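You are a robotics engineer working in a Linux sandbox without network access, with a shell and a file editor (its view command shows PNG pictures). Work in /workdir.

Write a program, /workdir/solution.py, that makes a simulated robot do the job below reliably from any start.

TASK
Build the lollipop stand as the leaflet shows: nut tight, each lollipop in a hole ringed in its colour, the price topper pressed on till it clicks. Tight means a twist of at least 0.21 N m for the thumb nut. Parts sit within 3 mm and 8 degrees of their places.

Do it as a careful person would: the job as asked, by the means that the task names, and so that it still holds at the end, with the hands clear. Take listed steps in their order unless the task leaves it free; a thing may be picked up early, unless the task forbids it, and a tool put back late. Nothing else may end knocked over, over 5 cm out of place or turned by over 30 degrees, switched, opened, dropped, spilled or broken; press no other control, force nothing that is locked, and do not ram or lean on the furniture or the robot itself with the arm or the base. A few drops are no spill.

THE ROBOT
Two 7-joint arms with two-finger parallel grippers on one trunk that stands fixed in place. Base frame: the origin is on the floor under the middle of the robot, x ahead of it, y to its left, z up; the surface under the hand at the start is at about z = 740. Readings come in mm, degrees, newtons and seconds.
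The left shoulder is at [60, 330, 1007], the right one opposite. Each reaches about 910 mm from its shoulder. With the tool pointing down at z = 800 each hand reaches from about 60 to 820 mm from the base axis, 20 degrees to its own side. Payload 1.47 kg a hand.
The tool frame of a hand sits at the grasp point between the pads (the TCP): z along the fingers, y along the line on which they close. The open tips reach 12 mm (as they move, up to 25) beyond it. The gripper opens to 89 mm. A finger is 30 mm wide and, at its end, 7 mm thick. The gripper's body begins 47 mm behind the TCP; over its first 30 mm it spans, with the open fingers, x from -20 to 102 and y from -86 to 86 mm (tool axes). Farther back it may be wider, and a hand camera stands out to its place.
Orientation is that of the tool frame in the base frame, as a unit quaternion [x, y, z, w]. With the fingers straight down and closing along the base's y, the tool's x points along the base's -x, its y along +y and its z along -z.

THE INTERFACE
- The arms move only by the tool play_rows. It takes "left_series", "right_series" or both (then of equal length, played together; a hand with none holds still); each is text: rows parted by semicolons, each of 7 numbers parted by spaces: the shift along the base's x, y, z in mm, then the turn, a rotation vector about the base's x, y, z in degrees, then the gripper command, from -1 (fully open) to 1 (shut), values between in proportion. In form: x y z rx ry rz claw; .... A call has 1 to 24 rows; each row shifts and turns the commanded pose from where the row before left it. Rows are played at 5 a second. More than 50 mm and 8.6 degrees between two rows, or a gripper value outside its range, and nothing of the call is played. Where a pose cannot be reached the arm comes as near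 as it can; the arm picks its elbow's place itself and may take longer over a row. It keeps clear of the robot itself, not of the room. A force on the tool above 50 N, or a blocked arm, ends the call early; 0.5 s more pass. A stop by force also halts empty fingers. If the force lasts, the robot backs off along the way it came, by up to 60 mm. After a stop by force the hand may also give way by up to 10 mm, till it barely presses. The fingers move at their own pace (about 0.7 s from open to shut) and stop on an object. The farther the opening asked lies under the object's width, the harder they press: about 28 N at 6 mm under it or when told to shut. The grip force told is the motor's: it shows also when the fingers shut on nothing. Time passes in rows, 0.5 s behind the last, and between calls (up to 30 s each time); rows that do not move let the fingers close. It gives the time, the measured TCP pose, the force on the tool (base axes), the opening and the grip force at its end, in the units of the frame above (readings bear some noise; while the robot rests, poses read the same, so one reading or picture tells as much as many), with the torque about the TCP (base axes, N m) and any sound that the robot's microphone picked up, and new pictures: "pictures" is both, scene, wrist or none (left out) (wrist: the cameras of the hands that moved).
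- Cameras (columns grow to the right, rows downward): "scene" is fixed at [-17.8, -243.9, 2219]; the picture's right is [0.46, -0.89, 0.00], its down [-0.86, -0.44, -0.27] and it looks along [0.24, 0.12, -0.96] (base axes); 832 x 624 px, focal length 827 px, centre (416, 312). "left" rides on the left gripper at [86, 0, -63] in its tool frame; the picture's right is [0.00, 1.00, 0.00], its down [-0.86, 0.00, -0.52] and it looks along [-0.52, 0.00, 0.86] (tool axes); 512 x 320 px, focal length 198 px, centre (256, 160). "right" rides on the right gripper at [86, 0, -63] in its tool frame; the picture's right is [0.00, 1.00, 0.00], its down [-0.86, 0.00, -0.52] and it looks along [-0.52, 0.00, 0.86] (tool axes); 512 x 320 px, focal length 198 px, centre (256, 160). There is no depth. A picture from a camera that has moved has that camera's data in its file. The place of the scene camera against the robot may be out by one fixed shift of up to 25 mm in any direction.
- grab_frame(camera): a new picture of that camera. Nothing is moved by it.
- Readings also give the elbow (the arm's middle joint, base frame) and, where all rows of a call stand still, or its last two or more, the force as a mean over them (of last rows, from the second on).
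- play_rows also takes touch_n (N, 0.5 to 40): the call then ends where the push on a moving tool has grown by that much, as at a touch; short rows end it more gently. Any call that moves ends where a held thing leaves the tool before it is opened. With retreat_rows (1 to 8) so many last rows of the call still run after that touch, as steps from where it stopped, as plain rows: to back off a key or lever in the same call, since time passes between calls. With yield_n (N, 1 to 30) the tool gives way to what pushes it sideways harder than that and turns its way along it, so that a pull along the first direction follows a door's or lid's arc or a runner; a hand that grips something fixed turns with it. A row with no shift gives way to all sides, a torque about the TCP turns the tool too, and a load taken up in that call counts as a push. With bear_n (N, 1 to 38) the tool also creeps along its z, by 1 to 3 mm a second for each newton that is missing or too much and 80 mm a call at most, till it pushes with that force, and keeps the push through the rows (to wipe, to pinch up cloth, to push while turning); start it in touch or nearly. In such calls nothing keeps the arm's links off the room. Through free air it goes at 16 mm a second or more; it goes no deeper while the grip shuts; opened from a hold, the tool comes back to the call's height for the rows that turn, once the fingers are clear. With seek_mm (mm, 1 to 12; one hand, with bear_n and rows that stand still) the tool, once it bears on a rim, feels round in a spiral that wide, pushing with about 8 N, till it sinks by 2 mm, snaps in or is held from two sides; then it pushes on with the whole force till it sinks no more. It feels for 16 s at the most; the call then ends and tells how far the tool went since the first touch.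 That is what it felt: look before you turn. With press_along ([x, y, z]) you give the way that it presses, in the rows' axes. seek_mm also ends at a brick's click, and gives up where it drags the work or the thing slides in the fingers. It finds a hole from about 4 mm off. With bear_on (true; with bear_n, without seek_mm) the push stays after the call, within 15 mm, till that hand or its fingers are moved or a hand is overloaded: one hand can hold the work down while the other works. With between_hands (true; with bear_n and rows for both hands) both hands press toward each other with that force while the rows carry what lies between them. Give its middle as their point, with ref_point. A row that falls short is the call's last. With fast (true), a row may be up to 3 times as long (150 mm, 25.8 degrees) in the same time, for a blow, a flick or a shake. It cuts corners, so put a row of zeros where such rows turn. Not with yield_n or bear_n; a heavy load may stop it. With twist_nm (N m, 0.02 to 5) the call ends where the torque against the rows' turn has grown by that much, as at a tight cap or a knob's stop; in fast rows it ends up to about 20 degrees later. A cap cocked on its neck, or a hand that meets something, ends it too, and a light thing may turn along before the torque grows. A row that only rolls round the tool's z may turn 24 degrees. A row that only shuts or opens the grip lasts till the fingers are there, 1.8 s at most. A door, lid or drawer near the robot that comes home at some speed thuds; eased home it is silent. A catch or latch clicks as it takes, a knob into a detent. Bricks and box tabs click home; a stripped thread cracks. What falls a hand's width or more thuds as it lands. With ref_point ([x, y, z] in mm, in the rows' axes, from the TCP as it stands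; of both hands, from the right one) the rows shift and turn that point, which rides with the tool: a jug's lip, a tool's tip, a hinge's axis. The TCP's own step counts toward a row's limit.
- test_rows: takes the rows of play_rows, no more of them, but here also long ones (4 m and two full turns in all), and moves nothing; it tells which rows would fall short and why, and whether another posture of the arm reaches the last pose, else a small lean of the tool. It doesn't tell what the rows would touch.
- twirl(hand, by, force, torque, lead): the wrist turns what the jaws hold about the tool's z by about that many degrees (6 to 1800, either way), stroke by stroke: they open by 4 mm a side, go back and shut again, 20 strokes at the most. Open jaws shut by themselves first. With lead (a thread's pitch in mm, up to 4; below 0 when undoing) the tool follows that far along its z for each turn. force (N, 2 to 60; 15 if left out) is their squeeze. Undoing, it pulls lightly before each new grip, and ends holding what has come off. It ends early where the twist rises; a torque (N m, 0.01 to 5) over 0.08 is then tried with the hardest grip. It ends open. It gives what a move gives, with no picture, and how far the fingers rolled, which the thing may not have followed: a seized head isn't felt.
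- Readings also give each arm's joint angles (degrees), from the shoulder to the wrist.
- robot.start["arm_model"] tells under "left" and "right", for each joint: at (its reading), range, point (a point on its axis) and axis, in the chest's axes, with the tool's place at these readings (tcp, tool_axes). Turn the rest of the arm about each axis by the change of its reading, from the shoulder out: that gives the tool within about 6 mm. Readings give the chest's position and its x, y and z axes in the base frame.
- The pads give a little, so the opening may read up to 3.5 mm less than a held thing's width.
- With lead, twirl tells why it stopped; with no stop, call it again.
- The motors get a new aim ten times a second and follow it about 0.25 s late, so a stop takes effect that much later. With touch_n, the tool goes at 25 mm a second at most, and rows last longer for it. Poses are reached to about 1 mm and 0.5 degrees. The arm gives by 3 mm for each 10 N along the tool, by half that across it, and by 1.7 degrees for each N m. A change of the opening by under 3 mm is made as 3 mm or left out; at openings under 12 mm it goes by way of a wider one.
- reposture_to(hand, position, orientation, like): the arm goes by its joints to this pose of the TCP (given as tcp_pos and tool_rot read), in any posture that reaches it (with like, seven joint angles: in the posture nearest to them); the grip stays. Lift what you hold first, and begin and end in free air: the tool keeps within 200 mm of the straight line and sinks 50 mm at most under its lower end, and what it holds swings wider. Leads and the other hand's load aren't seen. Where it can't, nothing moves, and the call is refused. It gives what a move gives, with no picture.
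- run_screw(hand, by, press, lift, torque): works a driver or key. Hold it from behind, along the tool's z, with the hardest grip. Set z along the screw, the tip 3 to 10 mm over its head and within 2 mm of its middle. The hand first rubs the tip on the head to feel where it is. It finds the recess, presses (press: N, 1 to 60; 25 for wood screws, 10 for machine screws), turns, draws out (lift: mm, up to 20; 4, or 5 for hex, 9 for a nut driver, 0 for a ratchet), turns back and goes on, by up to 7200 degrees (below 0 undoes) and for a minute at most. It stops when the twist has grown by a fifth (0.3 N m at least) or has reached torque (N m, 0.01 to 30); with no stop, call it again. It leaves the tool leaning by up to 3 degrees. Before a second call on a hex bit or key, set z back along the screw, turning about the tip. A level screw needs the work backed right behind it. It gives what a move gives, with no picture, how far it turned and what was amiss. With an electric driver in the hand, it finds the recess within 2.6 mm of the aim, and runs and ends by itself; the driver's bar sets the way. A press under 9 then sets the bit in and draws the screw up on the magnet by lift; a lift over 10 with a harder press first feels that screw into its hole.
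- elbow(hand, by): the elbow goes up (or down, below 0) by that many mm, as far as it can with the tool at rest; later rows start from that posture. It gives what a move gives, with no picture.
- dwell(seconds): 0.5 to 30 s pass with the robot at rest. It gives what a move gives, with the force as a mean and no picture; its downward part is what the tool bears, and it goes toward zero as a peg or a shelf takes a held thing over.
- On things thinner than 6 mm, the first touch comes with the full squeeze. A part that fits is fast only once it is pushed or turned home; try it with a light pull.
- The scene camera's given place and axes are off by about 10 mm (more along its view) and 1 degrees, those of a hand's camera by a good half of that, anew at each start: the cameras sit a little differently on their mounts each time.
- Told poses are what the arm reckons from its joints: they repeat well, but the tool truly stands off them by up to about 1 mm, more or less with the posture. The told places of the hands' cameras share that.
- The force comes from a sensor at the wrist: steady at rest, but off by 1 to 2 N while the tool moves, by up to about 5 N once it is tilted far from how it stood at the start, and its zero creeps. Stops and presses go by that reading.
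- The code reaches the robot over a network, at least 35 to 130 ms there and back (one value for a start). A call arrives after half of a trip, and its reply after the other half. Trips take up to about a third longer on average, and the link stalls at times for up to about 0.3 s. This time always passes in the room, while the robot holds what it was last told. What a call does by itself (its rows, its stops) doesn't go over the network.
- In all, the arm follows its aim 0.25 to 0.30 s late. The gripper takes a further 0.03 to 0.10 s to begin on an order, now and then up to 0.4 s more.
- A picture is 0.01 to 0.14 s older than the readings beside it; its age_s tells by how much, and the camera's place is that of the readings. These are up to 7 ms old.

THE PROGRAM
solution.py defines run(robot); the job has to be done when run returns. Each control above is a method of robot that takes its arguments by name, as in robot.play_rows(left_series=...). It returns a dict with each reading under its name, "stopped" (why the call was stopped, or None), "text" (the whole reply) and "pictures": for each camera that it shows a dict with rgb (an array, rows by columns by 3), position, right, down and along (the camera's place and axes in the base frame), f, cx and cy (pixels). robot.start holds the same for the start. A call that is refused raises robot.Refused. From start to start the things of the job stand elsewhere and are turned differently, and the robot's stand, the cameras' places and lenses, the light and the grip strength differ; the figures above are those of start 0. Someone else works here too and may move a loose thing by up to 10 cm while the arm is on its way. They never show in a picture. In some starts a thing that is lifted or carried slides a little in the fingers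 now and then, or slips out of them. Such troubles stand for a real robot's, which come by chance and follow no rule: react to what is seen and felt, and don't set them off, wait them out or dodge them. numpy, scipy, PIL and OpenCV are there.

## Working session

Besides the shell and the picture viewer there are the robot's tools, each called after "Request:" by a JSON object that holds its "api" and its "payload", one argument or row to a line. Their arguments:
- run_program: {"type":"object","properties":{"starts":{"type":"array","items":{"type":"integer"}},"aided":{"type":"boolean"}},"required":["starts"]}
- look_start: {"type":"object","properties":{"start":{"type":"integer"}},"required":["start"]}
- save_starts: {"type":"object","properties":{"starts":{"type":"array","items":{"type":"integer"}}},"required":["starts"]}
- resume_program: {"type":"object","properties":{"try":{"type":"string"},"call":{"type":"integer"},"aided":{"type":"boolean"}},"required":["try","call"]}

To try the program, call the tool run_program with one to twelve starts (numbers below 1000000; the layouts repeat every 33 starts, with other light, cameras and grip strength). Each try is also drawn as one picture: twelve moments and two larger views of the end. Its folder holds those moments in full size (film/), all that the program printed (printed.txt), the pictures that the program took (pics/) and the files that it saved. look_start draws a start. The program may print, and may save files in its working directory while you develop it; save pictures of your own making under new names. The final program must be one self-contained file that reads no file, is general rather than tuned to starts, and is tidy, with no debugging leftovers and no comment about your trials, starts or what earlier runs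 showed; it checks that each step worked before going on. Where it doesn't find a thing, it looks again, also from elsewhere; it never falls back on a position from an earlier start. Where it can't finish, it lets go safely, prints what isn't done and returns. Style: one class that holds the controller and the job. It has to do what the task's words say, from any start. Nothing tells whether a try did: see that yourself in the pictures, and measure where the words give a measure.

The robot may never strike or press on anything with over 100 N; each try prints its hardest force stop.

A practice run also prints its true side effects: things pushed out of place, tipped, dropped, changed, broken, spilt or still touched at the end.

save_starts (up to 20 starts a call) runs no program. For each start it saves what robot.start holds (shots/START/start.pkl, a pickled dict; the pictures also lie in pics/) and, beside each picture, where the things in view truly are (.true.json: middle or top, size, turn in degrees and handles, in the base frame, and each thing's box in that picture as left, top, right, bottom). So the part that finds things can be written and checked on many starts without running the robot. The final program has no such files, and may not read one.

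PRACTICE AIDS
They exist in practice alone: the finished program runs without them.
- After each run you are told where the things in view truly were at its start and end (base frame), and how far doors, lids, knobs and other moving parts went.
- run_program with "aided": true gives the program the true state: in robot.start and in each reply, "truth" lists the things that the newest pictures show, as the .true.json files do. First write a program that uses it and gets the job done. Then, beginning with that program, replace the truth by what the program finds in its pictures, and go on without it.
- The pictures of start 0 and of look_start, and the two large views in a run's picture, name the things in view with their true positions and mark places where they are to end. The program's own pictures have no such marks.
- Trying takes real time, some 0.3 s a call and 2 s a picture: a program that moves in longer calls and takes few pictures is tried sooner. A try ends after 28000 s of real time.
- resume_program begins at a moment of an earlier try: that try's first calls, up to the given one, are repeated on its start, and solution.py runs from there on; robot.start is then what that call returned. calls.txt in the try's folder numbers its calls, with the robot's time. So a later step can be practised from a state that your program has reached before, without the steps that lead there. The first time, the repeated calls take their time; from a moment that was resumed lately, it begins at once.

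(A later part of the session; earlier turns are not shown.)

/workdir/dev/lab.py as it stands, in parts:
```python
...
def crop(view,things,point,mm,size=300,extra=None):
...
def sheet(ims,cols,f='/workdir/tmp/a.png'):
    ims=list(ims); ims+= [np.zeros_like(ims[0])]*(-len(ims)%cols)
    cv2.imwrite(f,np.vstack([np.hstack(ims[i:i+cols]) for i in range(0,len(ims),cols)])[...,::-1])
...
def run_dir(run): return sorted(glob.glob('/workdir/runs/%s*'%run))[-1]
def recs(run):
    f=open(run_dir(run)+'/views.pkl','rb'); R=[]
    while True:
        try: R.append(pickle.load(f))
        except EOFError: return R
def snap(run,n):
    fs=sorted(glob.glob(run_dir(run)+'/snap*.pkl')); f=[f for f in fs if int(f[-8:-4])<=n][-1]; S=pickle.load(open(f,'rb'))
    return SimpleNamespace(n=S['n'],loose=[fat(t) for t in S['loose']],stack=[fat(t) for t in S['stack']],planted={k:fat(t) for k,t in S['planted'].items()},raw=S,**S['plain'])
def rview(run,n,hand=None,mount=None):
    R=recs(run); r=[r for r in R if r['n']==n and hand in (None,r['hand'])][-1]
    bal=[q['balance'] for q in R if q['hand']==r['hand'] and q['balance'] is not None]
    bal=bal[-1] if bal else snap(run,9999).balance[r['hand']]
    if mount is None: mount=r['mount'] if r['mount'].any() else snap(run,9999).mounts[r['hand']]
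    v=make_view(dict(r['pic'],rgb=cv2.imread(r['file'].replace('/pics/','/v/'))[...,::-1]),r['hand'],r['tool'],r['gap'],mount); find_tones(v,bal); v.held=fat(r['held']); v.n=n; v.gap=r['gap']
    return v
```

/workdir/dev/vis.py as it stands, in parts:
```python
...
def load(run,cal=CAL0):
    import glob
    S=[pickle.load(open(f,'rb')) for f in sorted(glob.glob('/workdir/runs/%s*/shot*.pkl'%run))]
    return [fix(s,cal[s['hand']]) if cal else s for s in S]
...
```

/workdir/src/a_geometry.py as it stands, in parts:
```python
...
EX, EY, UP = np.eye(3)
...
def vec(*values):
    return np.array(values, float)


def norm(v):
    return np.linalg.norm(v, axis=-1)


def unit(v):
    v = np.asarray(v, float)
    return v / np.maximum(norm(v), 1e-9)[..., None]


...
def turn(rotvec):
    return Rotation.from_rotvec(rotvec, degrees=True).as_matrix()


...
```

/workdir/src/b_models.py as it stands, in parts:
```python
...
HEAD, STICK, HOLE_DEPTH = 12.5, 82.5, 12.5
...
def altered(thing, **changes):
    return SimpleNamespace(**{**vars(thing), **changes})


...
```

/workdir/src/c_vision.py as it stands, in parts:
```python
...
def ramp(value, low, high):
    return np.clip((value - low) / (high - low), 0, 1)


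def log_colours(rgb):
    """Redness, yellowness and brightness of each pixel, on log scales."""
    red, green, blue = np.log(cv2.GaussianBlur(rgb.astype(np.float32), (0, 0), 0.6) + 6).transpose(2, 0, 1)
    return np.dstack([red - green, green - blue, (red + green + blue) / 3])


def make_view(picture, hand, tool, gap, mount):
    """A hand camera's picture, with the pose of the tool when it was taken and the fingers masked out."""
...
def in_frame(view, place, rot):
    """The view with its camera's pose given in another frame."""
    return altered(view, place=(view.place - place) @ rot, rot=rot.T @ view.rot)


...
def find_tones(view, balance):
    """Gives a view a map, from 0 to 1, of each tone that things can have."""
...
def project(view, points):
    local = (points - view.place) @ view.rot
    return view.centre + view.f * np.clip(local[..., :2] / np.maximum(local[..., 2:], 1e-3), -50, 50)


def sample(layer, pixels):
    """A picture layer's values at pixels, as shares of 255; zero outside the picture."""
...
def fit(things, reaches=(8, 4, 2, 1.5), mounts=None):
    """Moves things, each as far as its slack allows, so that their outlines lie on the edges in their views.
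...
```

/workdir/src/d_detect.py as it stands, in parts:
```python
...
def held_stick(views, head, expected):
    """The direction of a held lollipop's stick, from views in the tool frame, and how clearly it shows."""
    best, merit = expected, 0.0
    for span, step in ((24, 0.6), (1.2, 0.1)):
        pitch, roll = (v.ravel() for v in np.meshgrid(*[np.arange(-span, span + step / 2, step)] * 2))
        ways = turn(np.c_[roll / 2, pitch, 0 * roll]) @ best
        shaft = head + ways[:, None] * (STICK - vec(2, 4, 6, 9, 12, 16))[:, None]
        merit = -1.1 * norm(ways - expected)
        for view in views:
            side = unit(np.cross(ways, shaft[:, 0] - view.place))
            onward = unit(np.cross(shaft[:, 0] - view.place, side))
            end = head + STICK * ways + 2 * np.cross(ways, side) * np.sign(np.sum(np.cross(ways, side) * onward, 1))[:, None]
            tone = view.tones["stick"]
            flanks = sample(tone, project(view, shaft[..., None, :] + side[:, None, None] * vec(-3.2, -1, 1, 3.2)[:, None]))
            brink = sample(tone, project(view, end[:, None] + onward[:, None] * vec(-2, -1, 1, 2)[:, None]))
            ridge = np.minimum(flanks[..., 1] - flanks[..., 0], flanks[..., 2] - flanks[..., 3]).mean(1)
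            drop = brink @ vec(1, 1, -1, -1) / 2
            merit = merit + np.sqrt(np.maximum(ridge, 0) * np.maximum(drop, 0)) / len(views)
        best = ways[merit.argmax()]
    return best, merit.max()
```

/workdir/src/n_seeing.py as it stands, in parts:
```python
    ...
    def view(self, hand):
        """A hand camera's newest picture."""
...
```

View /workdir/runs/024_start41/film.png

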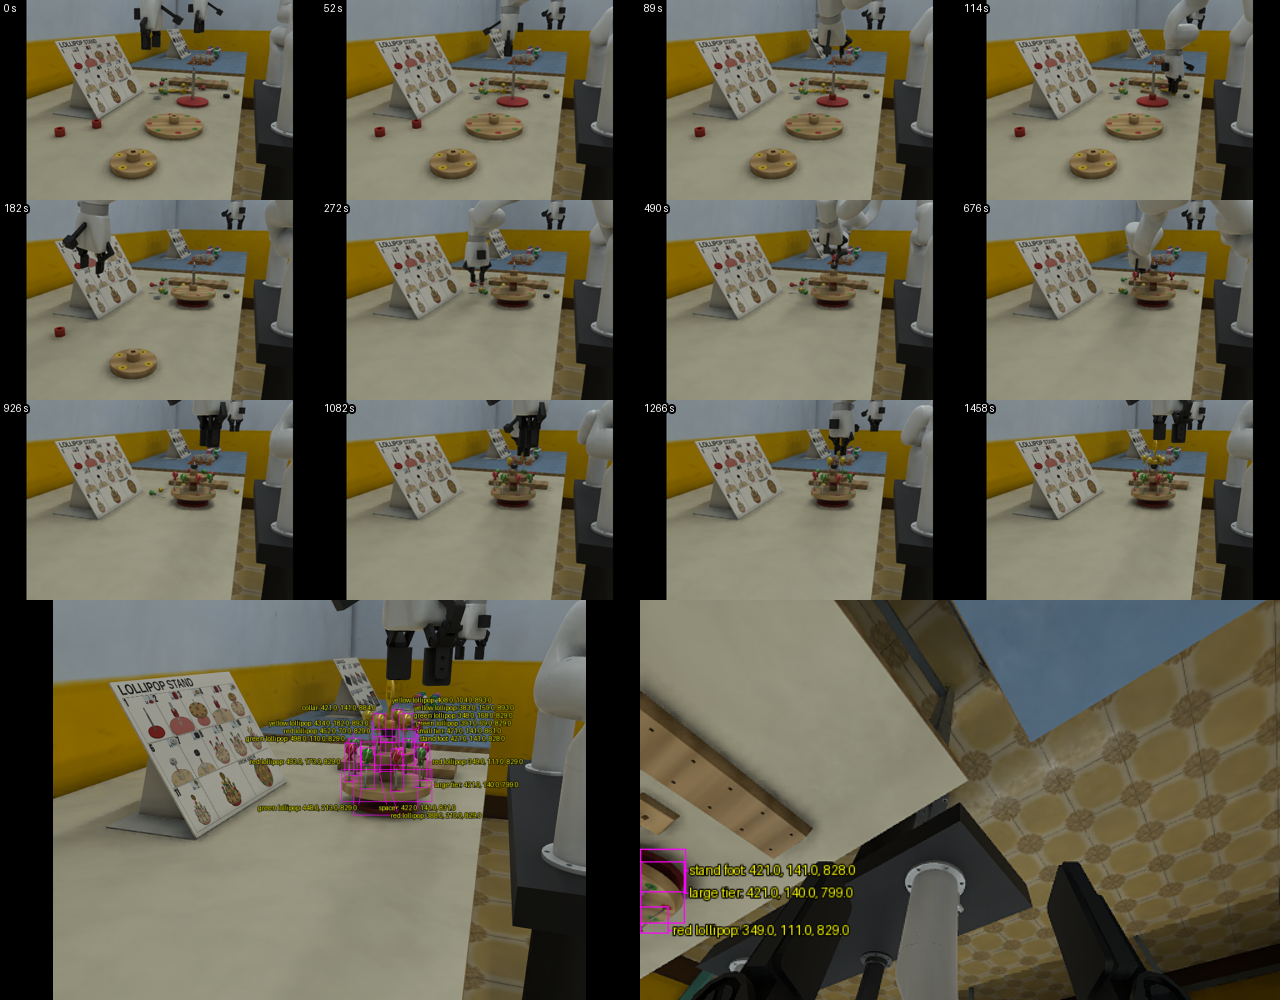

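```bash
cd /workdir && cat > tmp/ins.py <<'E'
import sys,re,glob
short=len(sys.argv)>2 and sys.argv[2]=='s'
for d in sorted(glob.glob(f'/workdir/runs/{sys.argv[1]}*')):
    L=open(d+'/log.txt').read().split('\n'); out=[]; mode=''
    for i,l in enumerate(L):
        if l.startswith('# '): mode=l.split()[1]
        if l.startswith('# plant'): out.append('\n'+l[8]+l[l.index('@'):])
        elif l.startswith('# crown'): out.append('\ncrown')
        elif '=> aim_stick' in l: out.append(' '+re.sub(' +',' ',re.search(r'tip (\[.*?\])',l).group(1)))
        elif 'touch_n=3 ' in l and mode=='plant':
            m=re.search(r'^ *(\d+).*? ([lr]) \[.*?,.*?,(.*?)\] g(\S+) F(\[.*?\])',l)
            out.append(f'|{m[1]}{m[2]} z{m[3]}'+('T' if 'TOUCH' in l else ''))
        if 'heard' in l: out.append(' HEARD'+l.split('heard')[1][:20]+'@'+l.split()[0])
        if 'SETBACK' in l: out.append(' '+l[:70])
        if '# lay_down' in l: out.append(' LAY')
    rows=''.join(out).split('\n')
    print(d[14:],*[r for r in rows if not short or r.count('|')!=1 or '!!' in r or 'HEARD' in r or 'LAY' in r],sep='\n')
E
python tmp/ins.py 024
```

```text
024_start33
 LAY
r@171 [-2.8 -0.9 98.7]|203l z880.5T
r@205 [-3.9 -0.2 98.2]|240l z882.2T
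r@242 [-1.3 0.4 99.6]|271r z879.5T
r@273 [-2.3 -0.3 98.5]|303l z881.1T
g@305 [-1.7 -1.2 97.4]|337l z879.5T
g@339 [-2.4 0.3 98.1]|377r z878.1T
g@379 !! SETBACK the green has slipped out of the left hand
g@402 [-1.8 0.1 99.5]|436l z879.6T
g@438 LAY [-2.8 -0.3 98.9]|486l z881.3T
y@488 [ -4.6 0.4 100. ]|521l z947.3T
y@523 [-5.3 -0.8 98.9]|562l z947.2T
y@564 [-2. -1. 95.5]|597l z940.9T
y@599 LAY [-3. 0. 99.]|647l z946.9T
crown HEARD: snap@687
024_start37
 LAY
r@177 [-3.3 0.5 99.5]|208l z883.5T
r@210 [-2.9 0.7 99.8]|242l z881.2T
r@244 [15.4 -0.6 98.4]|274l z880.4T
r@276 [-3. 0.1 98.5]|309l z880.2T
g@311 [-1.4 0.1 98.4]|345l z880.7T
g@347 [ -4.1 -0. 100.4]|381r z883.8T
g@383 [ 0.4 0.5 98.5]|415l z880.2T
g@417 [ -3. 1. 100.2]|447l z882.6T
y@449 [-2. 0.9 98.9]|484l z944.0T
y@486 [-2.2 0.6 97.1]|523l z943.7T
y@525 [-4.1 1. 99.5]|558l z947.7T
y@560 [ -5. 0.9 100. ]|592l z948.1T
crown HEARD: snap@632
024_start41
 LAY
r@153 [-2.1 1.5 96. ]|183l z878.1T
r@185 [-2.1 0.2 97.8]|214l z879.2T
r@216 [-1. 0.6 98.4]|249l z879.4T
r@251 [ -4.2 -0.1 100.3]|296r z882.8T
g@298 [-3.3 -0.2 99.1]|334r z881.9T
g@336 [-1.9 0.5 98.4]|365l z880.7T
g@367 [ -4.7 -0.3 100.5]|396r z882.8T
g@398 LAY [-1. -0.1 98.7]|444r z878.8T
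y@446 [-4. -0.1 97.8]|473l z944.9T
y@475 [ 0. 0. 97.5]|507r z961.9T [ 0. 0. 102.9]|514r z962.0T [ 0. 0. 103.]|521r z961.7T [ 0. 0. 102.7]|528r z961.9T [ 0. 0. 102.9]|534r z961.9T [ 0. 0. 102.9]|540r z961.8T !! SETBACK the yellow lollipop does not go into its hole LAY
y@559 [-2. 0.2 98.3]|593l z945.2T
y@595 [-0.3 0.5 99.3]|628l z946.8T
y@630 LAY [-1.6 -0.4 98.5]|680l z945.3T
crown HEARD: snap@721
024_start43
 LAY
r@167 [-17.6 -0.6 97.8]|198r z883.7T
r@200 [ -3.6 0.1 100.7]|229l z899.8T [ -8. 0.2 104.6]|234l z885.9T
r@236 [-4.3 0.2 99.6]|268l z884.6T
r@270 LAY [ -1.8 0.5 100.4]|320r z880.2T
g@322 [-2.2 0.4 99.3]|354r z880.4T
g@356 [-2.4 0.4 98.8]|386r z880.7T
g@388 [-3.7 0. 99.1]|415l z883.3T
g@417 [ -2.1 0.1 100.5]|448l z883.3T
y@450 [ 0. 0. 97.5]|481r z958.2T [ 0. 0. 99.2]|488r z958.3T [ 0. 0. 99.3]|495r z944.4T
y@497 [-3.5 0.4 99.7]|526l z947.7T
y@528 [ -3.3 -0.7 100.4]|567l z948.8T
y@569 [-2.5 0. 98.8]|598l z946.3T
crown HEARD: snap@637
```

```bash
cd /workdir && cat > tmp/hs.py <<'E'
exec(open('/workdir/dev/lab.py').read())
ims=[]
for run,lo,hi in (('024_start41',500,528),('024_start43',474,495),('024_start43',224,234)):
    R=[r for r in recs(run) if lo<r['n']<=hi and r['held'] is not None and r['held']['width']>20]; ns=[r['n'] for r in R]
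    L=open(run_dir(run)+'/log.txt').read().split('\n')
    ns=[int(L[i-1].split()[0]) for i,l in enumerate(L) if '=> aim_stick' in l and L[i-1].split()[0].isdigit()]
    for n in [n for n in ns if lo<n<=hi][:3]:
        v=rview(run,n); w=in_frame(v,*v.tool); h=v.held
        head=fit([altered(h,views=[w],slack=vec(1.2,.3,3.5,.02,.02,.02))],(6,3,2,1.5)); way,c=held_stick([w],head.place,h.rot[:,2])
        print(run,n,head.place,head.support,way,c)
        P=np.r_[head.place+np.outer([60,82.5],way)]
        a=crop(w,[],head.place+62*h.rot[:,2],45,270,P); w2=altered(w,rgb=np.dstack([w.tones['stick']]*3))
        ims.append(np.vstack([a,crop(w2,[],head.place+62*h.rot[:,2],45,270,P)]))
sheet(ims[:7],4 if len(ims)>6 else 6)
E
python tmp/hs.py
```

```text
024_start41 503 [-0.33  0.25 17.24] 0.7083333333333334 [-0.07 -0.02  1.  ] 0.24511494185322302
024_start41 509 [-0.84  0.25 18.13] 0.7083333333333334 [-0.05 -0.01  1.  ] 0.25901870735512394
024_start41 516 [-0.58  0.21 18.31] 0.75 [-0.15 -0.04  0.99] 0.242403891981508
024_start43 476 [ 0.13  0.   17.4 ] 0.5 [-0.01 -0.    1.  ] 0.09049192940643024
024_start43 483 [ 0.01 -0.07 18.  ] 0.5833333333333334 [-0.35 -0.1   0.93] 0.05529188140948238
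024_start43 490 [ 0.26  0.07 16.63] 0.5 [-0.03  0.01  1.  ] 0.10391906932440888
024_start43 225 [-0.27 -0.07 18.5 ] 0.75 [-0.04  0.    1.  ] 0.6115593930947884
024_start43 231 [-4.75  0.   21.81] 0.7083333333333334 [-0.04  0.    1.  ] 0.6676657985612073
```

View /workdir/tmp/a.png

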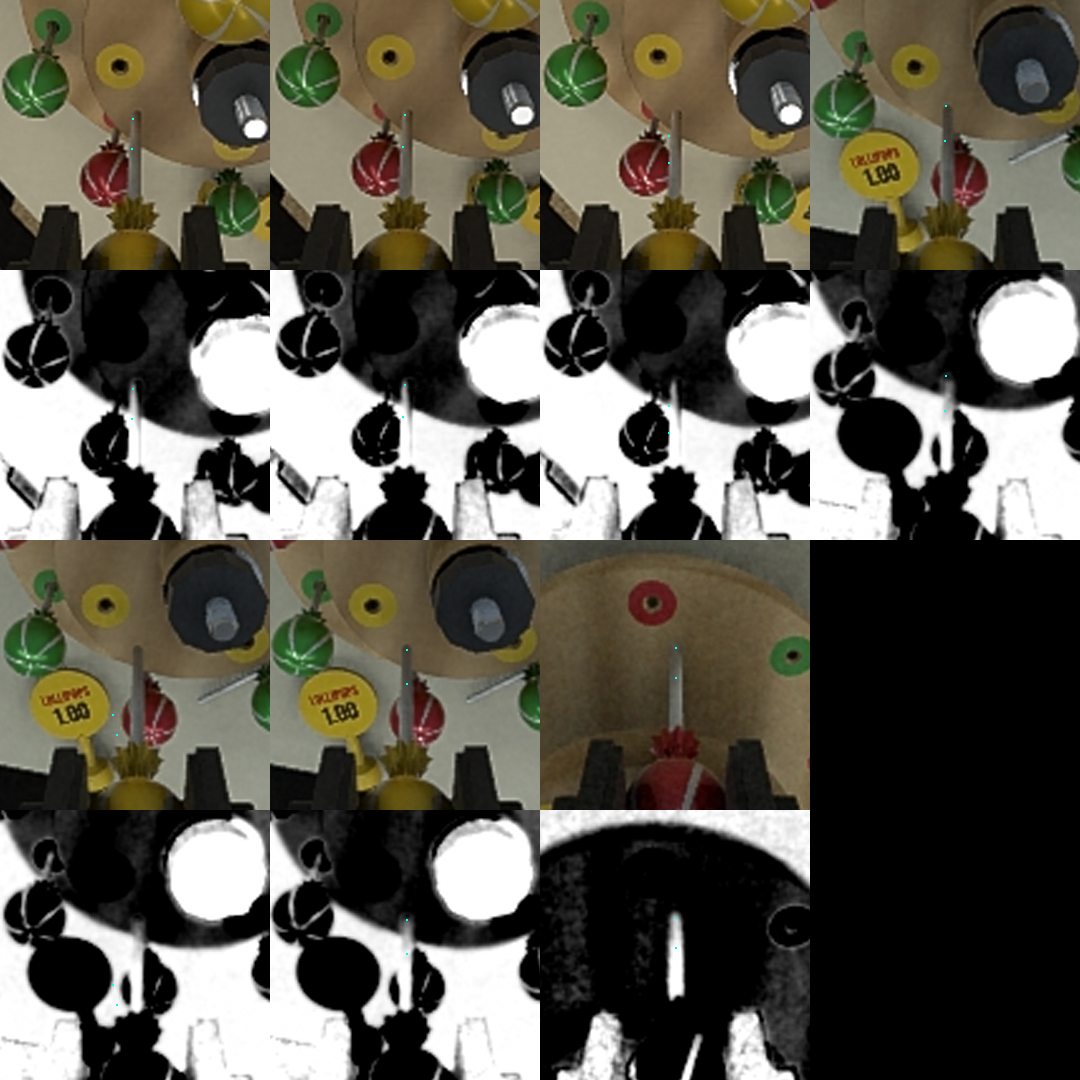

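```bash
cd /workdir && cat > tmp/hs2.py <<'E'
exec(open('/workdir/dev/lab.py').read())
import os
def held_stick2(view, head, expected):
    shades = log_colours(view.rgb) * np.float32([255 * CH, 255 * CH, 255])
    best = expected
    for span, step in ((24, 0.6), (1.2, 0.1)):
        pitch, roll = (v.ravel() for v in np.meshgrid(*[np.arange(-span, span + step / 2, step)] * 2))
        ways = turn(np.c_[roll / 2, pitch, 0 * roll]) @ best
        shaft = head + ways[:, None] * (STICK - vec(2, 4, 6, 8, 12, 18, 24, 30, 36))[:, None]
        side = unit(np.cross(ways, shaft[:, 0] - view.place))
        onward = unit(np.cross(shaft[:, 0] - view.place, side))
        end = head + STICK * ways + 2 * np.cross(ways, side) * np.sign(np.sum(np.cross(ways, side) * onward, 1))[:, None]
        flanks = sample(shades, project(view, shaft[..., None, :] + side[:, None, None] * vec(-3.2, -1, 1, 3.2)[:, None]))
        brink = sample(shades, project(view, end[:, None] + onward[:, None] * vec(-2, -1, 1, 2)[:, None]))
        left, right = flanks[:, :, 1] - flanks[:, :, 0], flanks[:, :, 2] - flanks[:, :, 3]
        steps = np.stack([left[:, :4].mean(1), right[:, :4].mean(1), vec(1, 1, -1, -1) @ brink / 2])
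        tip = np.cbrt(np.maximum(np.sum(steps * unit(steps.sum(0)), 2), 0).prod(0))
        ridge = np.minimum(np.minimum(norm(left), norm(right)), 0.4).mean(1)
        merit = np.sqrt(np.minimum(tip,0.8) * ridge) * np.exp(-(norm(ways - expected) / SIG) ** 2)
        best = ways[merit.argmax()]
    return best, merit.max()
CH,SIG=2.5,0.3
if not os.path.exists('/workdir/tmp/hsdata.pkl'):
    D=[]
    for d in sorted(glob.glob('/workdir/runs/02[34]_*')):
        run=d.split('/')[-1]; L=open(d+'/log.txt').read().split('\n')
        for n in [int(L[i-1].split()[0]) for i,l in enumerate(L) if ('=> aim_stick' in l or 'askew' in l) and L[i-1].split()[0].isdigit()]:
            try: v=rview(run,n)
            except Exception: continue
            w=in_frame(v,*v.tool); h=v.held
            if h is None or h.kind=='topper': continue
            head=fit([altered(h,views=[w],slack=vec(1.2,.3,3.5,.02,.02,.02))],(6,3,2,1.5)); way,c=held_stick([w],head.place,h.rot[:,2])
            w.tones=None; w.held=None; D.append((run,n,w,head.place,h.rot[:,2],way,c))
    pickle.dump(D,open('/workdir/tmp/hsdata.pkl','wb'))
D=pickle.load(open('/workdir/tmp/hsdata.pkl','rb')); ims=[]; E=[]
for run,n,w,head,ex,way,c in D:
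    w2,c2=held_stick2(w,head,ex); e=82.5*(w2-way); E.append((*e[:2],c,c2))
    if norm(e)>1.6 or c<0.3 or c2<0.2:
        print(len(ims),run,n,'c %.2f %.2f'%(c,c2),e[:2],(82.5*(w2-ex))[:2])
        im=crop(w,[],head+75*ex,22,180,np.r_[head+np.outer([70,82.5],w2)]); ims.append(im)
E=np.array(E); g=E[:,2]>0.4; print(len(E),g.sum(),np.median(E[g],0),E[g].std(0),np.percentile(E[:,3],[0,5,25,50,90]))
sheet(ims[:24],8)
E
python tmp/hs2.py
```

```text
0 023_start45 472 c 0.18 0.43 [28.19 -7.99] [-1.35 -0.47]
1 023_start45 606 c 0.39 0.38 [-14.63   4.3 ] [-14.77   4.37]
2 023_start46 479 c 0.74 0.50 [2.01 0.22] [1.87 0.07]
3 023_start46 635 c 0.27 0.27 [18.9  -0.71] [16.17 -0.57]
4 023_start47 221 c 0.68 0.46 [2.45 0.14] [2.45 0.22]
5 024_start33 199 c 0.43 0.35 [-5.6  0.5] [-5.6   0.43]
6 024_start33 516 c 0.45 0.32 [-6.73 -1.36] [-6.73 -1.22]
7 024_start33 557 c 0.56 0.43 [-5.59  0.93] [-5.45  1.15]
8 024_start33 642 c 0.40 0.29 [-17.46  -8.54] [-17.46  -8.54]
9 024_start37 589 c 0.43 0.35 [-14.92  -8.3 ] [-14.92  -8.44]
10 024_start41 503 c 0.25 0.39 [ 1.02 -9.47] [ -4.45 -10.91]
11 024_start41 509 c 0.26 0.45 [ 3.6  -9.83] [ -0.58 -10.77]
12 024_start41 516 c 0.24 0.42 [12.04 -8.33] [ -0.72 -11.34]
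13 024_start41 523 c 0.24 0.45 [12.62 -8.26] [  0.   -11.13]
14 024_start41 530 c 0.26 0.46 [ 4.89 -9.33] [  0.29 -10.55]
15 024_start41 536 c 0.26 0.43 [12.04 -8.18] [ -0.72 -11.55]
16 024_start41 589 c 0.49 0.35 [ 2.3  -0.14] [ 1.73 -0.14]
17 024_start41 675 c 0.58 0.39 [-1.87  0.79] [-2.3   0.72]
18 024_start43 476 c 0.09 0.36 [-14.72   5.51] [-15.59   5.51]
19 024_start43 483 c 0.06 0.36 [13.82 13.75] [-14.88   5.08]
20 024_start43 490 c 0.10 0.37 [-12.29   4.58] [-15.02   5.08]
21 024_start43 595 c 0.35 0.44 [-10.88  -4.22] [-10.88  -4.22]
114 100 [0.   0.   0.66 0.43] [1.9  0.88 0.1  0.06] [0.27 0.33 0.39 0.43 0.51]
```

View /workdir/tmp/a.png

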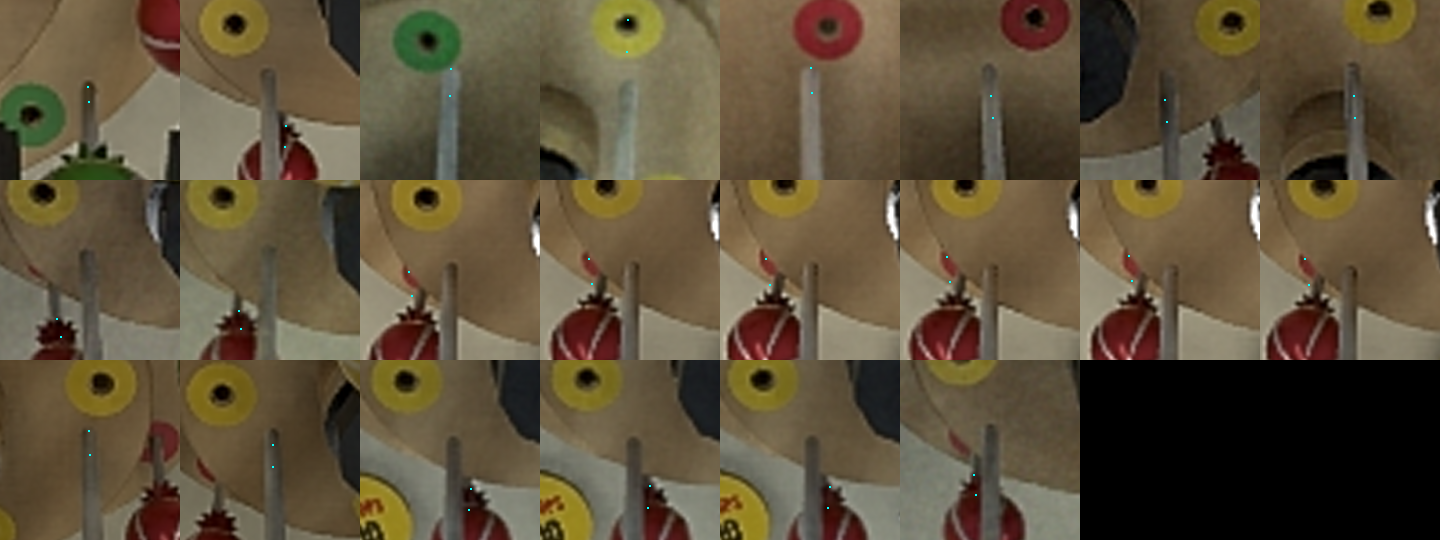

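```bash
cd /workdir && cat > tmp/hs3.py <<'E'
exec(open('/workdir/dev/lab.py').read())
D=pickle.load(open('/workdir/tmp/hsdata.pkl','rb'))
for run,n,w,head,ex,way,c in D:
    if (run[-2:],n) in (('41',503),('43',476),('46',635),('43',595),('33',199),('46',479),('37',589)):
        if c<0.3 and run[-2:]!='46': way=unit(ex+vec(-0.03,0,0))
        if n==635: way=unit(ex+vec(-0.035,0,0))
        sh=log_colours(w.rgb)*255; P=head+np.outer(82.5+vec(-20,-12,-8,-5,-2,0,2,4,6,9),way)
        i=sample(sh,project(w,P)); o=(sample(sh,project(w,P+4.5*EY))+sample(sh,project(w,P-4.5*EY)))/2
        print(run,n,'c%.2f'%c); print('  in a',i[:,0],'b',i[:,1]); print('  d(a+b)',(i-o)[:,:2].sum(1),'dl',(i-o)[:,2], 'wood',o[4])
E
python tmp/hs3.py
```

```text
023_start46 479 c0.74
  in a [-0.11 -0.09 -0.08 -0.07 -0.08 -0.08 -0.11 -0.2  -0.33 -0.57] b [0.03 0.03 0.03 0.04 0.03 0.05 0.1  0.22 0.37 0.62]
  d(a+b) [-0.45 -0.38 -0.35 -0.33 -0.33 -0.28 -0.21 -0.14 -0.08 -0.08] dl [ 0.4   0.28  0.27  0.25  0.24  0.27  0.29  0.21  0.04 -0.23] wood [0.   0.28 4.52]
023_start46 635 c0.27
  in a [-0.06 -0.04 -0.04 -0.05 -0.04 -0.03 -0.02  0.01  0.03  0.03] b [0.12 0.12 0.11 0.12 0.14 0.16 0.18 0.19 0.2  0.23]
  d(a+b) [-0.19 -0.18 -0.2  -0.21 -0.18 -0.15 -0.11 -0.08 -0.05 -0.02] dl [ 0.11  0.04  0.07  0.05  0.04  0.01 -0.01  0.02  0.04  0.04] wood [0.04 0.24 4.78]
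024_start33 199 c0.43
  in a [0.02 0.03 0.05 0.07 0.07 0.07 0.08 0.1  0.12 0.11] b [0.07 0.12 0.13 0.13 0.15 0.16 0.16 0.18 0.22 0.25]
  d(a+b) [-0.37 -0.3  -0.27 -0.24 -0.22 -0.19 -0.17 -0.13 -0.08 -0.06] dl [ 0.48  0.3   0.16  0.05 -0.06 -0.1  -0.14 -0.18 -0.13  0.02] wood [0.13 0.3  4.43]
024_start37 589 c0.43
  in a [0.01 0.03 0.03 0.03 0.04 0.05 0.05 0.06 0.09 0.11] b [0.17 0.15 0.18 0.18 0.21 0.22 0.23 0.28 0.29 0.3 ]
  d(a+b) [-0.3  -0.31 -0.27 -0.26 -0.22 -0.19 -0.17 -0.11 -0.08 -0.04] dl [-0.03  0.03  0.02 -0.   -0.06 -0.11 -0.15 -0.17 -0.08 -0.02] wood [0.13 0.33 4.41]
024_start41 503 c0.25
  in a [0.12 0.16 0.18 0.19 0.22 0.22 0.19 0.2  0.19 0.19] b [0.19 0.25 0.29 0.32 0.36 0.36 0.32 0.34 0.35 0.33]
  d(a+b) [-0.16 -0.15 -0.08 -0.03  0.03  0.03 -0.03 -0.01  0.01 -0.  ] dl [-0.09 -0.01 -0.14 -0.25 -0.35 -0.25 -0.04 -0.02 -0.04 -0.03] wood [0.2  0.34 4.47]
024_start43 476 c0.09
  in a [0.04 0.07 0.11 0.11 0.11 0.11 0.12 0.12 0.13 0.14] b [0.12 0.13 0.18 0.19 0.22 0.26 0.28 0.27 0.29 0.3 ]
  d(a+b) [-0.02 -0.09 -0.11 -0.12 -0.09 -0.05 -0.03 -0.04 -0.01  0.02] dl [-0.09 -0.39 -0.28 -0.29 -0.33 -0.32 -0.24 -0.08 -0.03 -0.05] wood [0.13 0.29 4.51]
024_start43 595 c0.35
  in a [0.02 0.02 0.02 0.03 0.04 0.04 0.05 0.09 0.11 0.1 ] b [0.11 0.11 0.11 0.12 0.14 0.15 0.17 0.19 0.24 0.23]
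  d(a+b) [-0.13 -0.18 -0.25 -0.23 -0.21 -0.19 -0.13 -0.07 -0.02 -0.03] dl [-0.21 -0.29 -0.23 -0.28 -0.35 -0.37 -0.38 -0.36 -0.32 -0.01] wood [0.12 0.27 4.51]
```

```bash
cd /workdir && python - <<'E'
s=open('tmp/hs2.py').read(); a=s.index('def held_stick2'); b=s.index('CH,SIG=')
s=s[:a]+'''def stands_out(step):
    redder, yellower, lighter = np.moveaxis(step, -1, 0)
    return np.clip(0.7 * np.abs(lighter) - redder - yellower - 2 * np.maximum(np.abs(redder - yellower) - 0.15, 0), -0.3, 0.4)
def held_stick2(view, head, expected):
    shades = 255 * log_colours(view.rgb)
    best = expected
    for span, step in ((24, 0.6), (1.2, 0.1)):
        pitch, roll = (v.ravel() for v in np.meshgrid(*[np.arange(-span, span + step / 2, step)] * 2))
        ways = turn(np.c_[roll / 2, pitch, 0 * roll]) @ best
        shaft = head + ways[:, None] * (STICK - vec(2, 4, 6, 9, 12, 16))[:, None]
        side = unit(np.cross(ways, shaft[:, 0] - view.place))
        onward = unit(np.cross(shaft[:, 0] - view.place, side))
        end = head + STICK * ways + 2 * np.cross(ways, side) * np.sign(np.sum(np.cross(ways, side) * onward, 1))[:, None]
        flanks = sample(shades, project(view, shaft[..., None, :] + side[:, None, None] * vec(-3.2, -1, 1, 3.2)[:, None]))
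        brink = sample(shades, project(view, end[:, None] + onward[:, None] * vec(-2, -1, 1, 2)[:, None]))
        ridge = np.minimum(stands_out(flanks[:, :, 1] - flanks[:, :, 0]), stands_out(flanks[:, :, 2] - flanks[:, :, 3])).mean(1)
        drop = stands_out(vec(1, 1, -1, -1) @ brink / 2)
        merit = np.sqrt(np.maximum(ridge, 0) * np.maximum(drop, 0)) * np.exp(-(norm(ways - expected) / SIG) ** 2)
        best = ways[merit.argmax()]
    return best, merit.max()
'''+s[b:].replace('c2<0.2','c2<0.14')
open('tmp/hs2.py','w').write(s)
E
python tmp/hs2.py
```

```text
0 023_start45 472 c 0.18 0.21 [24.33 -7.32] [-5.21  0.2 ]
1 023_start46 479 c 0.74 0.22 [-1.58  1.15] [-1.73  1.01]
2 023_start46 597 c 0.44 0.32 [-0.86  1.58] [-0.86  1.51]
3 023_start46 635 c 0.27 0.16 [19.89 -0.93] [17.15 -0.79]
4 024_start33 516 c 0.45 0.24 [-1.01 -1.29] [-1.01 -1.15]
5 024_start33 557 c 0.56 0.30 [-5.59  1.72] [-5.45  1.93]
6 024_start41 503 c 0.25 0.22 [-9.28 -2.36] [-14.75  -3.8 ]
7 024_start41 509 c 0.26 0.26 [-8.45 -1.43] [-12.62  -2.37]
8 024_start41 516 c 0.24 0.28 [0.71 0.07] [-12.05  -2.94]
9 024_start41 523 c 0.24 0.27 [ 0.86 -0.15] [-11.76  -3.02]
10 024_start41 530 c 0.26 0.27 [-6.59 -2.22] [-11.19  -3.44]
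11 024_start41 536 c 0.26 0.28 [0.43 0.07] [-12.33  -3.3 ]
12 024_start41 589 c 0.49 0.25 [ 1.87 -0.43] [ 1.3  -0.43]
13 024_start43 476 c 0.09 0.26 [-2.16  0.79] [-3.02  0.79]
14 024_start43 483 c 0.06 0.26 [25.39  9.53] [-3.31  0.86]
15 024_start43 490 c 0.10 0.26 [-0.14  0.36] [-2.88  0.86]
114 100 [0.   0.   0.66 0.33] [0.77 0.45 0.1  0.06] [0.16 0.22 0.27 0.31 0.4 ]
```

View /workdir/tmp/a.png

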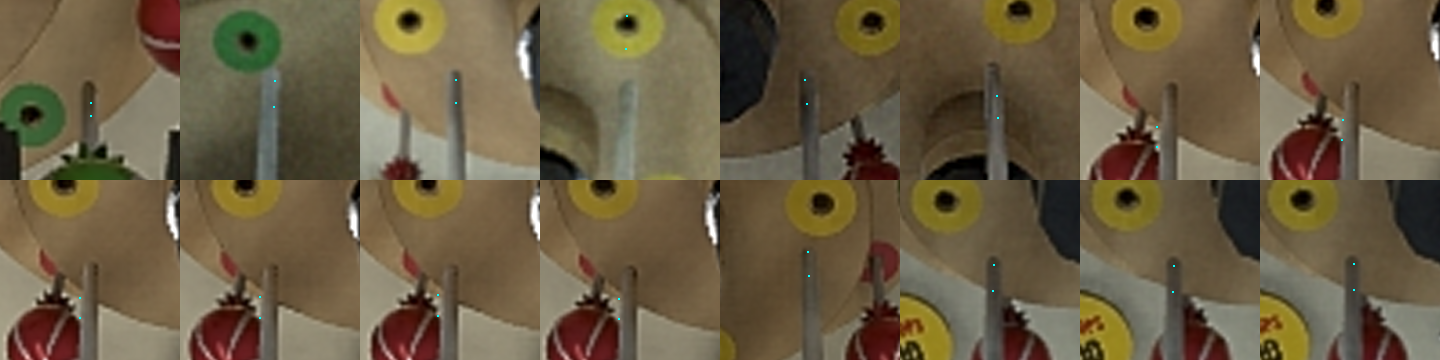

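```bash
cd /workdir && cat > tmp/hs4.py <<'E'
exec(open('/workdir/dev/lab.py').read())
import os
def stands_out(step):
    redder, yellower, lighter = np.moveaxis(step, -1, 0)
    return np.clip(0.7 * np.abs(lighter) - redder - yellower - 2 * np.maximum(np.abs(redder - yellower) - 0.15, 0), -0.3, 0.4)
def held_stick2(views, head, expected):
    shades = [255 * log_colours(view.rgb) for view in views]
    best = expected
    for span, step in ((24, 0.6), (1.2, 0.1)):
        pitch, roll = (v.ravel() for v in np.meshgrid(*[np.arange(-span, span + step / 2, step)] * 2))
        ways = turn(np.c_[roll / 2, pitch, 0 * roll]) @ best
        shaft = head + ways[:, None] * (STICK - vec(2, 4, 6, 9, 12, 16))[:, None]
        merit=0
        for view,shade in zip(views,shades):
            side = unit(np.cross(ways, shaft[:, 0] - view.place))
            onward = unit(np.cross(shaft[:, 0] - view.place, side))
            end = head + STICK * ways + 2 * np.cross(ways, side) * np.sign(np.sum(np.cross(ways, side) * onward, 1))[:, None]
            flanks = sample(shade, project(view, shaft[..., None, :] + side[:, None, None] * vec(-3.2, -1, 1, 3.2)[:, None]))
            brink = sample(shade, project(view, end[:, None] + onward[:, None] * vec(-2, -1, 1, 2)[:, None]))
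            ridge = np.minimum(stands_out(flanks[:, :, 1] - flanks[:, :, 0]), stands_out(flanks[:, :, 2] - flanks[:, :, 3])).mean(1)
            drop = stands_out(vec(1, 1, -1, -1) @ brink / 2)
            merit = merit+ (np.maximum(ridge, 0) * np.maximum(drop, 0))**0.25/len(views)
        merit = merit**2 * np.exp(-(norm(ways - expected) / 0.3) ** 2)
        best = ways[merit.argmax()]
    return best, merit.max()
D=pickle.load(open('/workdir/tmp/hsdata.pkl','rb')); ims=[]; E=[]; RR={}
for run,n,w,head,ex,way,c in D:
    R=RR.setdefault(run,None) or recs(run); RR[run]=R
    r=[r for r in R if r['n']<n and r['hand']==w.hand][-1]
    v=make_view(dict(r['pic'],rgb=cv2.imread(r['file'])[...,::-1]),r['hand'],r['tool'],r['gap'],r['mount']); w0=in_frame(v,*v.tool)
    w2,c2=held_stick2([w0,w],head,ex); e=82.5*(w2-way); E.append((*e[:2],c,c2))
    if norm(e)>1.6 or c<0.3 or c2<0.14:
        print(len(ims),run,n,r['n'],'c %.2f %.2f'%(c,c2),e[:2],(82.5*(w2-ex))[:2])
        ims.append(np.vstack([crop(u,[],head+75*ex,22,160,np.r_[head+np.outer([70,82.5],w2)]) for u in (w0,w)]))
E=np.array(E); g=E[:,2]>0.4; print(len(E),g.sum(),np.median(E[g],0),E[g].std(0),np.percentile(E[:,3],[0,5,25,50,90]))
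sheet(ims[:20],10)
E
python tmp/hs4.py
```

```text
0 023_start45 331 330 c 0.57 0.26 [2.45 0.07] [2.45 0.07]
1 023_start45 373 372 c 0.67 0.24 [-1.73 -0.43] [-2.01 -0.5 ]
2 023_start45 472 471 c 0.18 0.20 [24.33 -7.32] [-5.21  0.2 ]
3 023_start45 570 569 c 0.57 0.27 [-1.73  0.14] [-1.87  0.07]
4 023_start46 217 216 c 0.69 0.32 [ 1.55 -0.49] [ 1.69 -0.49]
5 023_start46 264 263 c 0.71 0.31 [-1.44 -0.72] [-1.44 -0.65]
6 023_start46 335 334 c 0.73 0.27 [-1.54  0.63] [-1.54  0.63]
7 023_start46 479 478 c 0.74 0.13 [-6.77 -0.86] [-6.91 -1.01]
8 023_start46 513 512 c 0.62 0.23 [-2.1  0. ] [-1.96 -0.  ]
9 023_start46 635 634 c 0.27 0.19 [-0.43 -0.  ] [-3.17  0.14]
10 023_start46 649 648 c 0.53 0.24 [2.01 1.37] [2.16 1.37]
11 023_start47 221 220 c 0.68 0.36 [ 1.73 -0.5 ] [ 1.73 -0.43]
12 023_start47 383 382 c 0.57 0.22 [-1.73 -0.29] [-1.58 -0.22]
13 023_start48 258 257 c 0.63 0.22 [2.74 0.65] [2.74 0.79]
14 023_start48 380 379 c 0.88 0.25 [2.74 0.36] [3.02 0.43]
15 023_start48 414 413 c 0.78 0.30 [-1.87  0.14] [-1.87  0.14]
16 023_start48 480 479 c 0.65 0.29 [-1.58  0.72] [-1.87  0.72]
17 023_start48 517 516 c 0.87 0.35 [ 2.02 -0.94] [ 1.73 -0.86]
18 023_start48 553 552 c 0.56 0.25 [-1.72  1.01] [-1.58  1.08]
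19 024_start37 270 269 c 0.78 0.28 [ 1.84 -0.14] [ 1.84 -0.14]
20 024_start37 410 409 c 0.66 0.27 [-1.58  0.29] [-1.44  0.22]
21 024_start41 503 502 c 0.25 0.15 [-2.58 -0.07] [-8.05 -1.51]
22 024_start41 509 508 c 0.26 0.19 [-7.45 -1.72] [-11.62  -2.65]
23 024_start41 516 515 c 0.24 0.20 [1.28 0.14] [-11.48  -2.87]
24 024_start41 523 522 c 0.24 0.18 [ 0.86 -0.15] [-11.76  -3.01]
25 024_start41 530 529 c 0.26 0.17 [-6.45 -1.93] [-11.05  -3.16]
26 024_start41 536 535 c 0.26 0.17 [0.43 0.5 ] [-12.33  -2.87]
27 024_start43 476 475 c 0.09 0.27 [-2.3   1.01] [-3.17  1.01]
28 024_start43 483 482 c 0.06 0.28 [25.68 10.03] [-3.02  1.37]
29 024_start43 490 489 c 0.10 0.29 [0.   0.29] [-2.74  0.79]
114 100 [0.   0.   0.66 0.31] [1.2  0.47 0.1  0.06] [0.13 0.19 0.26 0.3  0.4 ]
```

View /workdir/tmp/a.png

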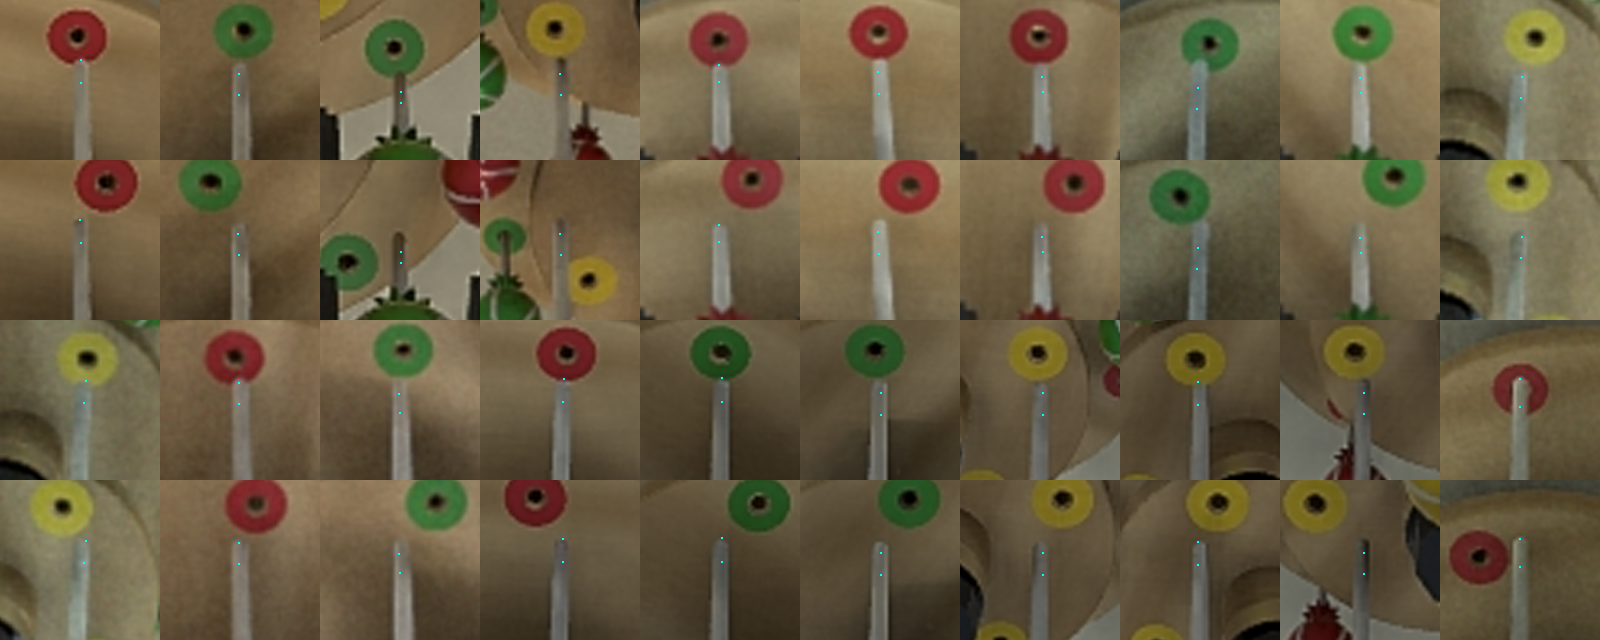

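```bash
cd /workdir && cat > tmp/hs5.py <<'E'
exec(open('/workdir/dev/lab.py').read())
D=pickle.load(open('/workdir/tmp/hsdata.pkl','rb')); ims=[]; E=[]; B={}
src=open('/workdir/src/d_detect.py').read(); src=src[src.index('def held_stick'):]
src=src.replace('merit = -1.1 * norm(ways - expected)','merit = 0').replace('        best = ways[','        merit = merit * np.exp(-(norm(ways - expected) / 0.3) ** 2)\n        best = ways[')
exec(src)
for run,n,w,head,ex,way,c in D:
    bal=B.setdefault(run,None) or snap(run,9999).balance; B[run]=bal
    find_tones(w,bal[w.hand]); col=log_colours(w.rgb); a,b=col[...,0]-bal[w.hand][0],col[...,1]-bal[w.hand][1]
    lv=np.uint8(40*col[...,2]); shade=(cv2.medianBlur(lv,17)-40*col[...,2])/40
    w.tones['stick']=np.uint8(255*(1-ramp(b+np.maximum(a,0)-np.clip(shade,0,0.4),0,0.35)))
    w2,c2=held_stick([w],head,ex); e=82.5*(w2-way); E.append((*e[:2],c,c2))
    if norm(e)>1.2 or c<0.3 or c2<0.3:
        print(len(ims),run,n,'c %.2f %.2f'%(c,c2),e[:2],(82.5*(w2-ex))[:2])
        ims.append(np.vstack([crop(u,[],head+75*ex,22,160,np.r_[head+np.outer([70,82.5],w2)]) for u in (w,altered(w,rgb=np.dstack([w.tones['stick']]*3)))]))
E=np.array(E); g=E[:,2]>0.4; print(len(E),g.sum(),np.median(E[g],0),E[g].std(0),np.percentile(E[:,3],[0,5,25,50,90]))
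sheet(ims[-20:],10)
E
python tmp/hs5.py
```

```text
0 023_start45 326 c 0.45 0.53 [2.16 0.14] [2.3  0.22]
1 023_start45 472 c 0.18 0.67 [27.38 -7.99] [-2.15 -0.47]
2 023_start46 597 c 0.44 0.79 [0.14 1.37] [0.14 1.29]
3 023_start46 635 c 0.27 0.38 [-1.01 -0.94] [-3.74 -0.79]
4 023_start46 681 c 0.77 0.43 [0.14 1.58] [0.14 1.58]
5 023_start48 553 c 0.56 0.85 [1.01 1.01] [1.15 1.08]
6 024_start33 516 c 0.45 0.62 [-1.15 -1.15] [-1.15 -1.01]
7 024_start33 557 c 0.56 0.52 [1.15 0.93] [1.29 1.15]
8 024_start37 479 c 0.54 0.72 [ 1.01 -0.79] [ 0.86 -0.86]
9 024_start41 391 c 0.58 0.78 [2.01 0.22] [2.01 0.22]
10 024_start41 470 c 0.50 0.74 [ 2.73 -0.14] [ 2.73 -0.14]
11 024_start41 503 c 0.25 0.57 [1.58 1.58] [-3.89  0.14]
12 024_start41 509 c 0.26 0.36 [0.86 1.58] [-3.31  0.65]
13 024_start41 516 c 0.24 0.36 [8.73 3.08] [-4.03  0.07]
14 024_start41 523 c 0.24 0.25 [8.16 2.72] [-4.46 -0.14]
15 024_start41 530 c 0.26 0.36 [0.29 1.08] [-4.32 -0.14]
16 024_start41 536 c 0.26 0.35 [8.44 2.94] [-4.32 -0.43]
17 024_start41 589 c 0.49 0.64 [ 1.01 -0.79] [ 0.43 -0.79]
18 024_start43 476 c 0.09 0.67 [-1.44  1.01] [-2.3   1.01]
19 024_start43 483 c 0.06 0.64 [25.68  9.89] [-3.02  1.22]
20 024_start43 490 c 0.10 0.67 [0.   0.43] [-2.74  0.94]
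21 024_start43 562 c 0.66 0.70 [0.29 1.22] [0.29 1.22]
22 024_start43 595 c 0.35 0.58 [2.02 0.07] [2.02 0.07]
114 100 [0.   0.   0.66 0.63] [0.53 0.39 0.1  0.11] [0.25 0.39 0.55 0.63 0.77]
```

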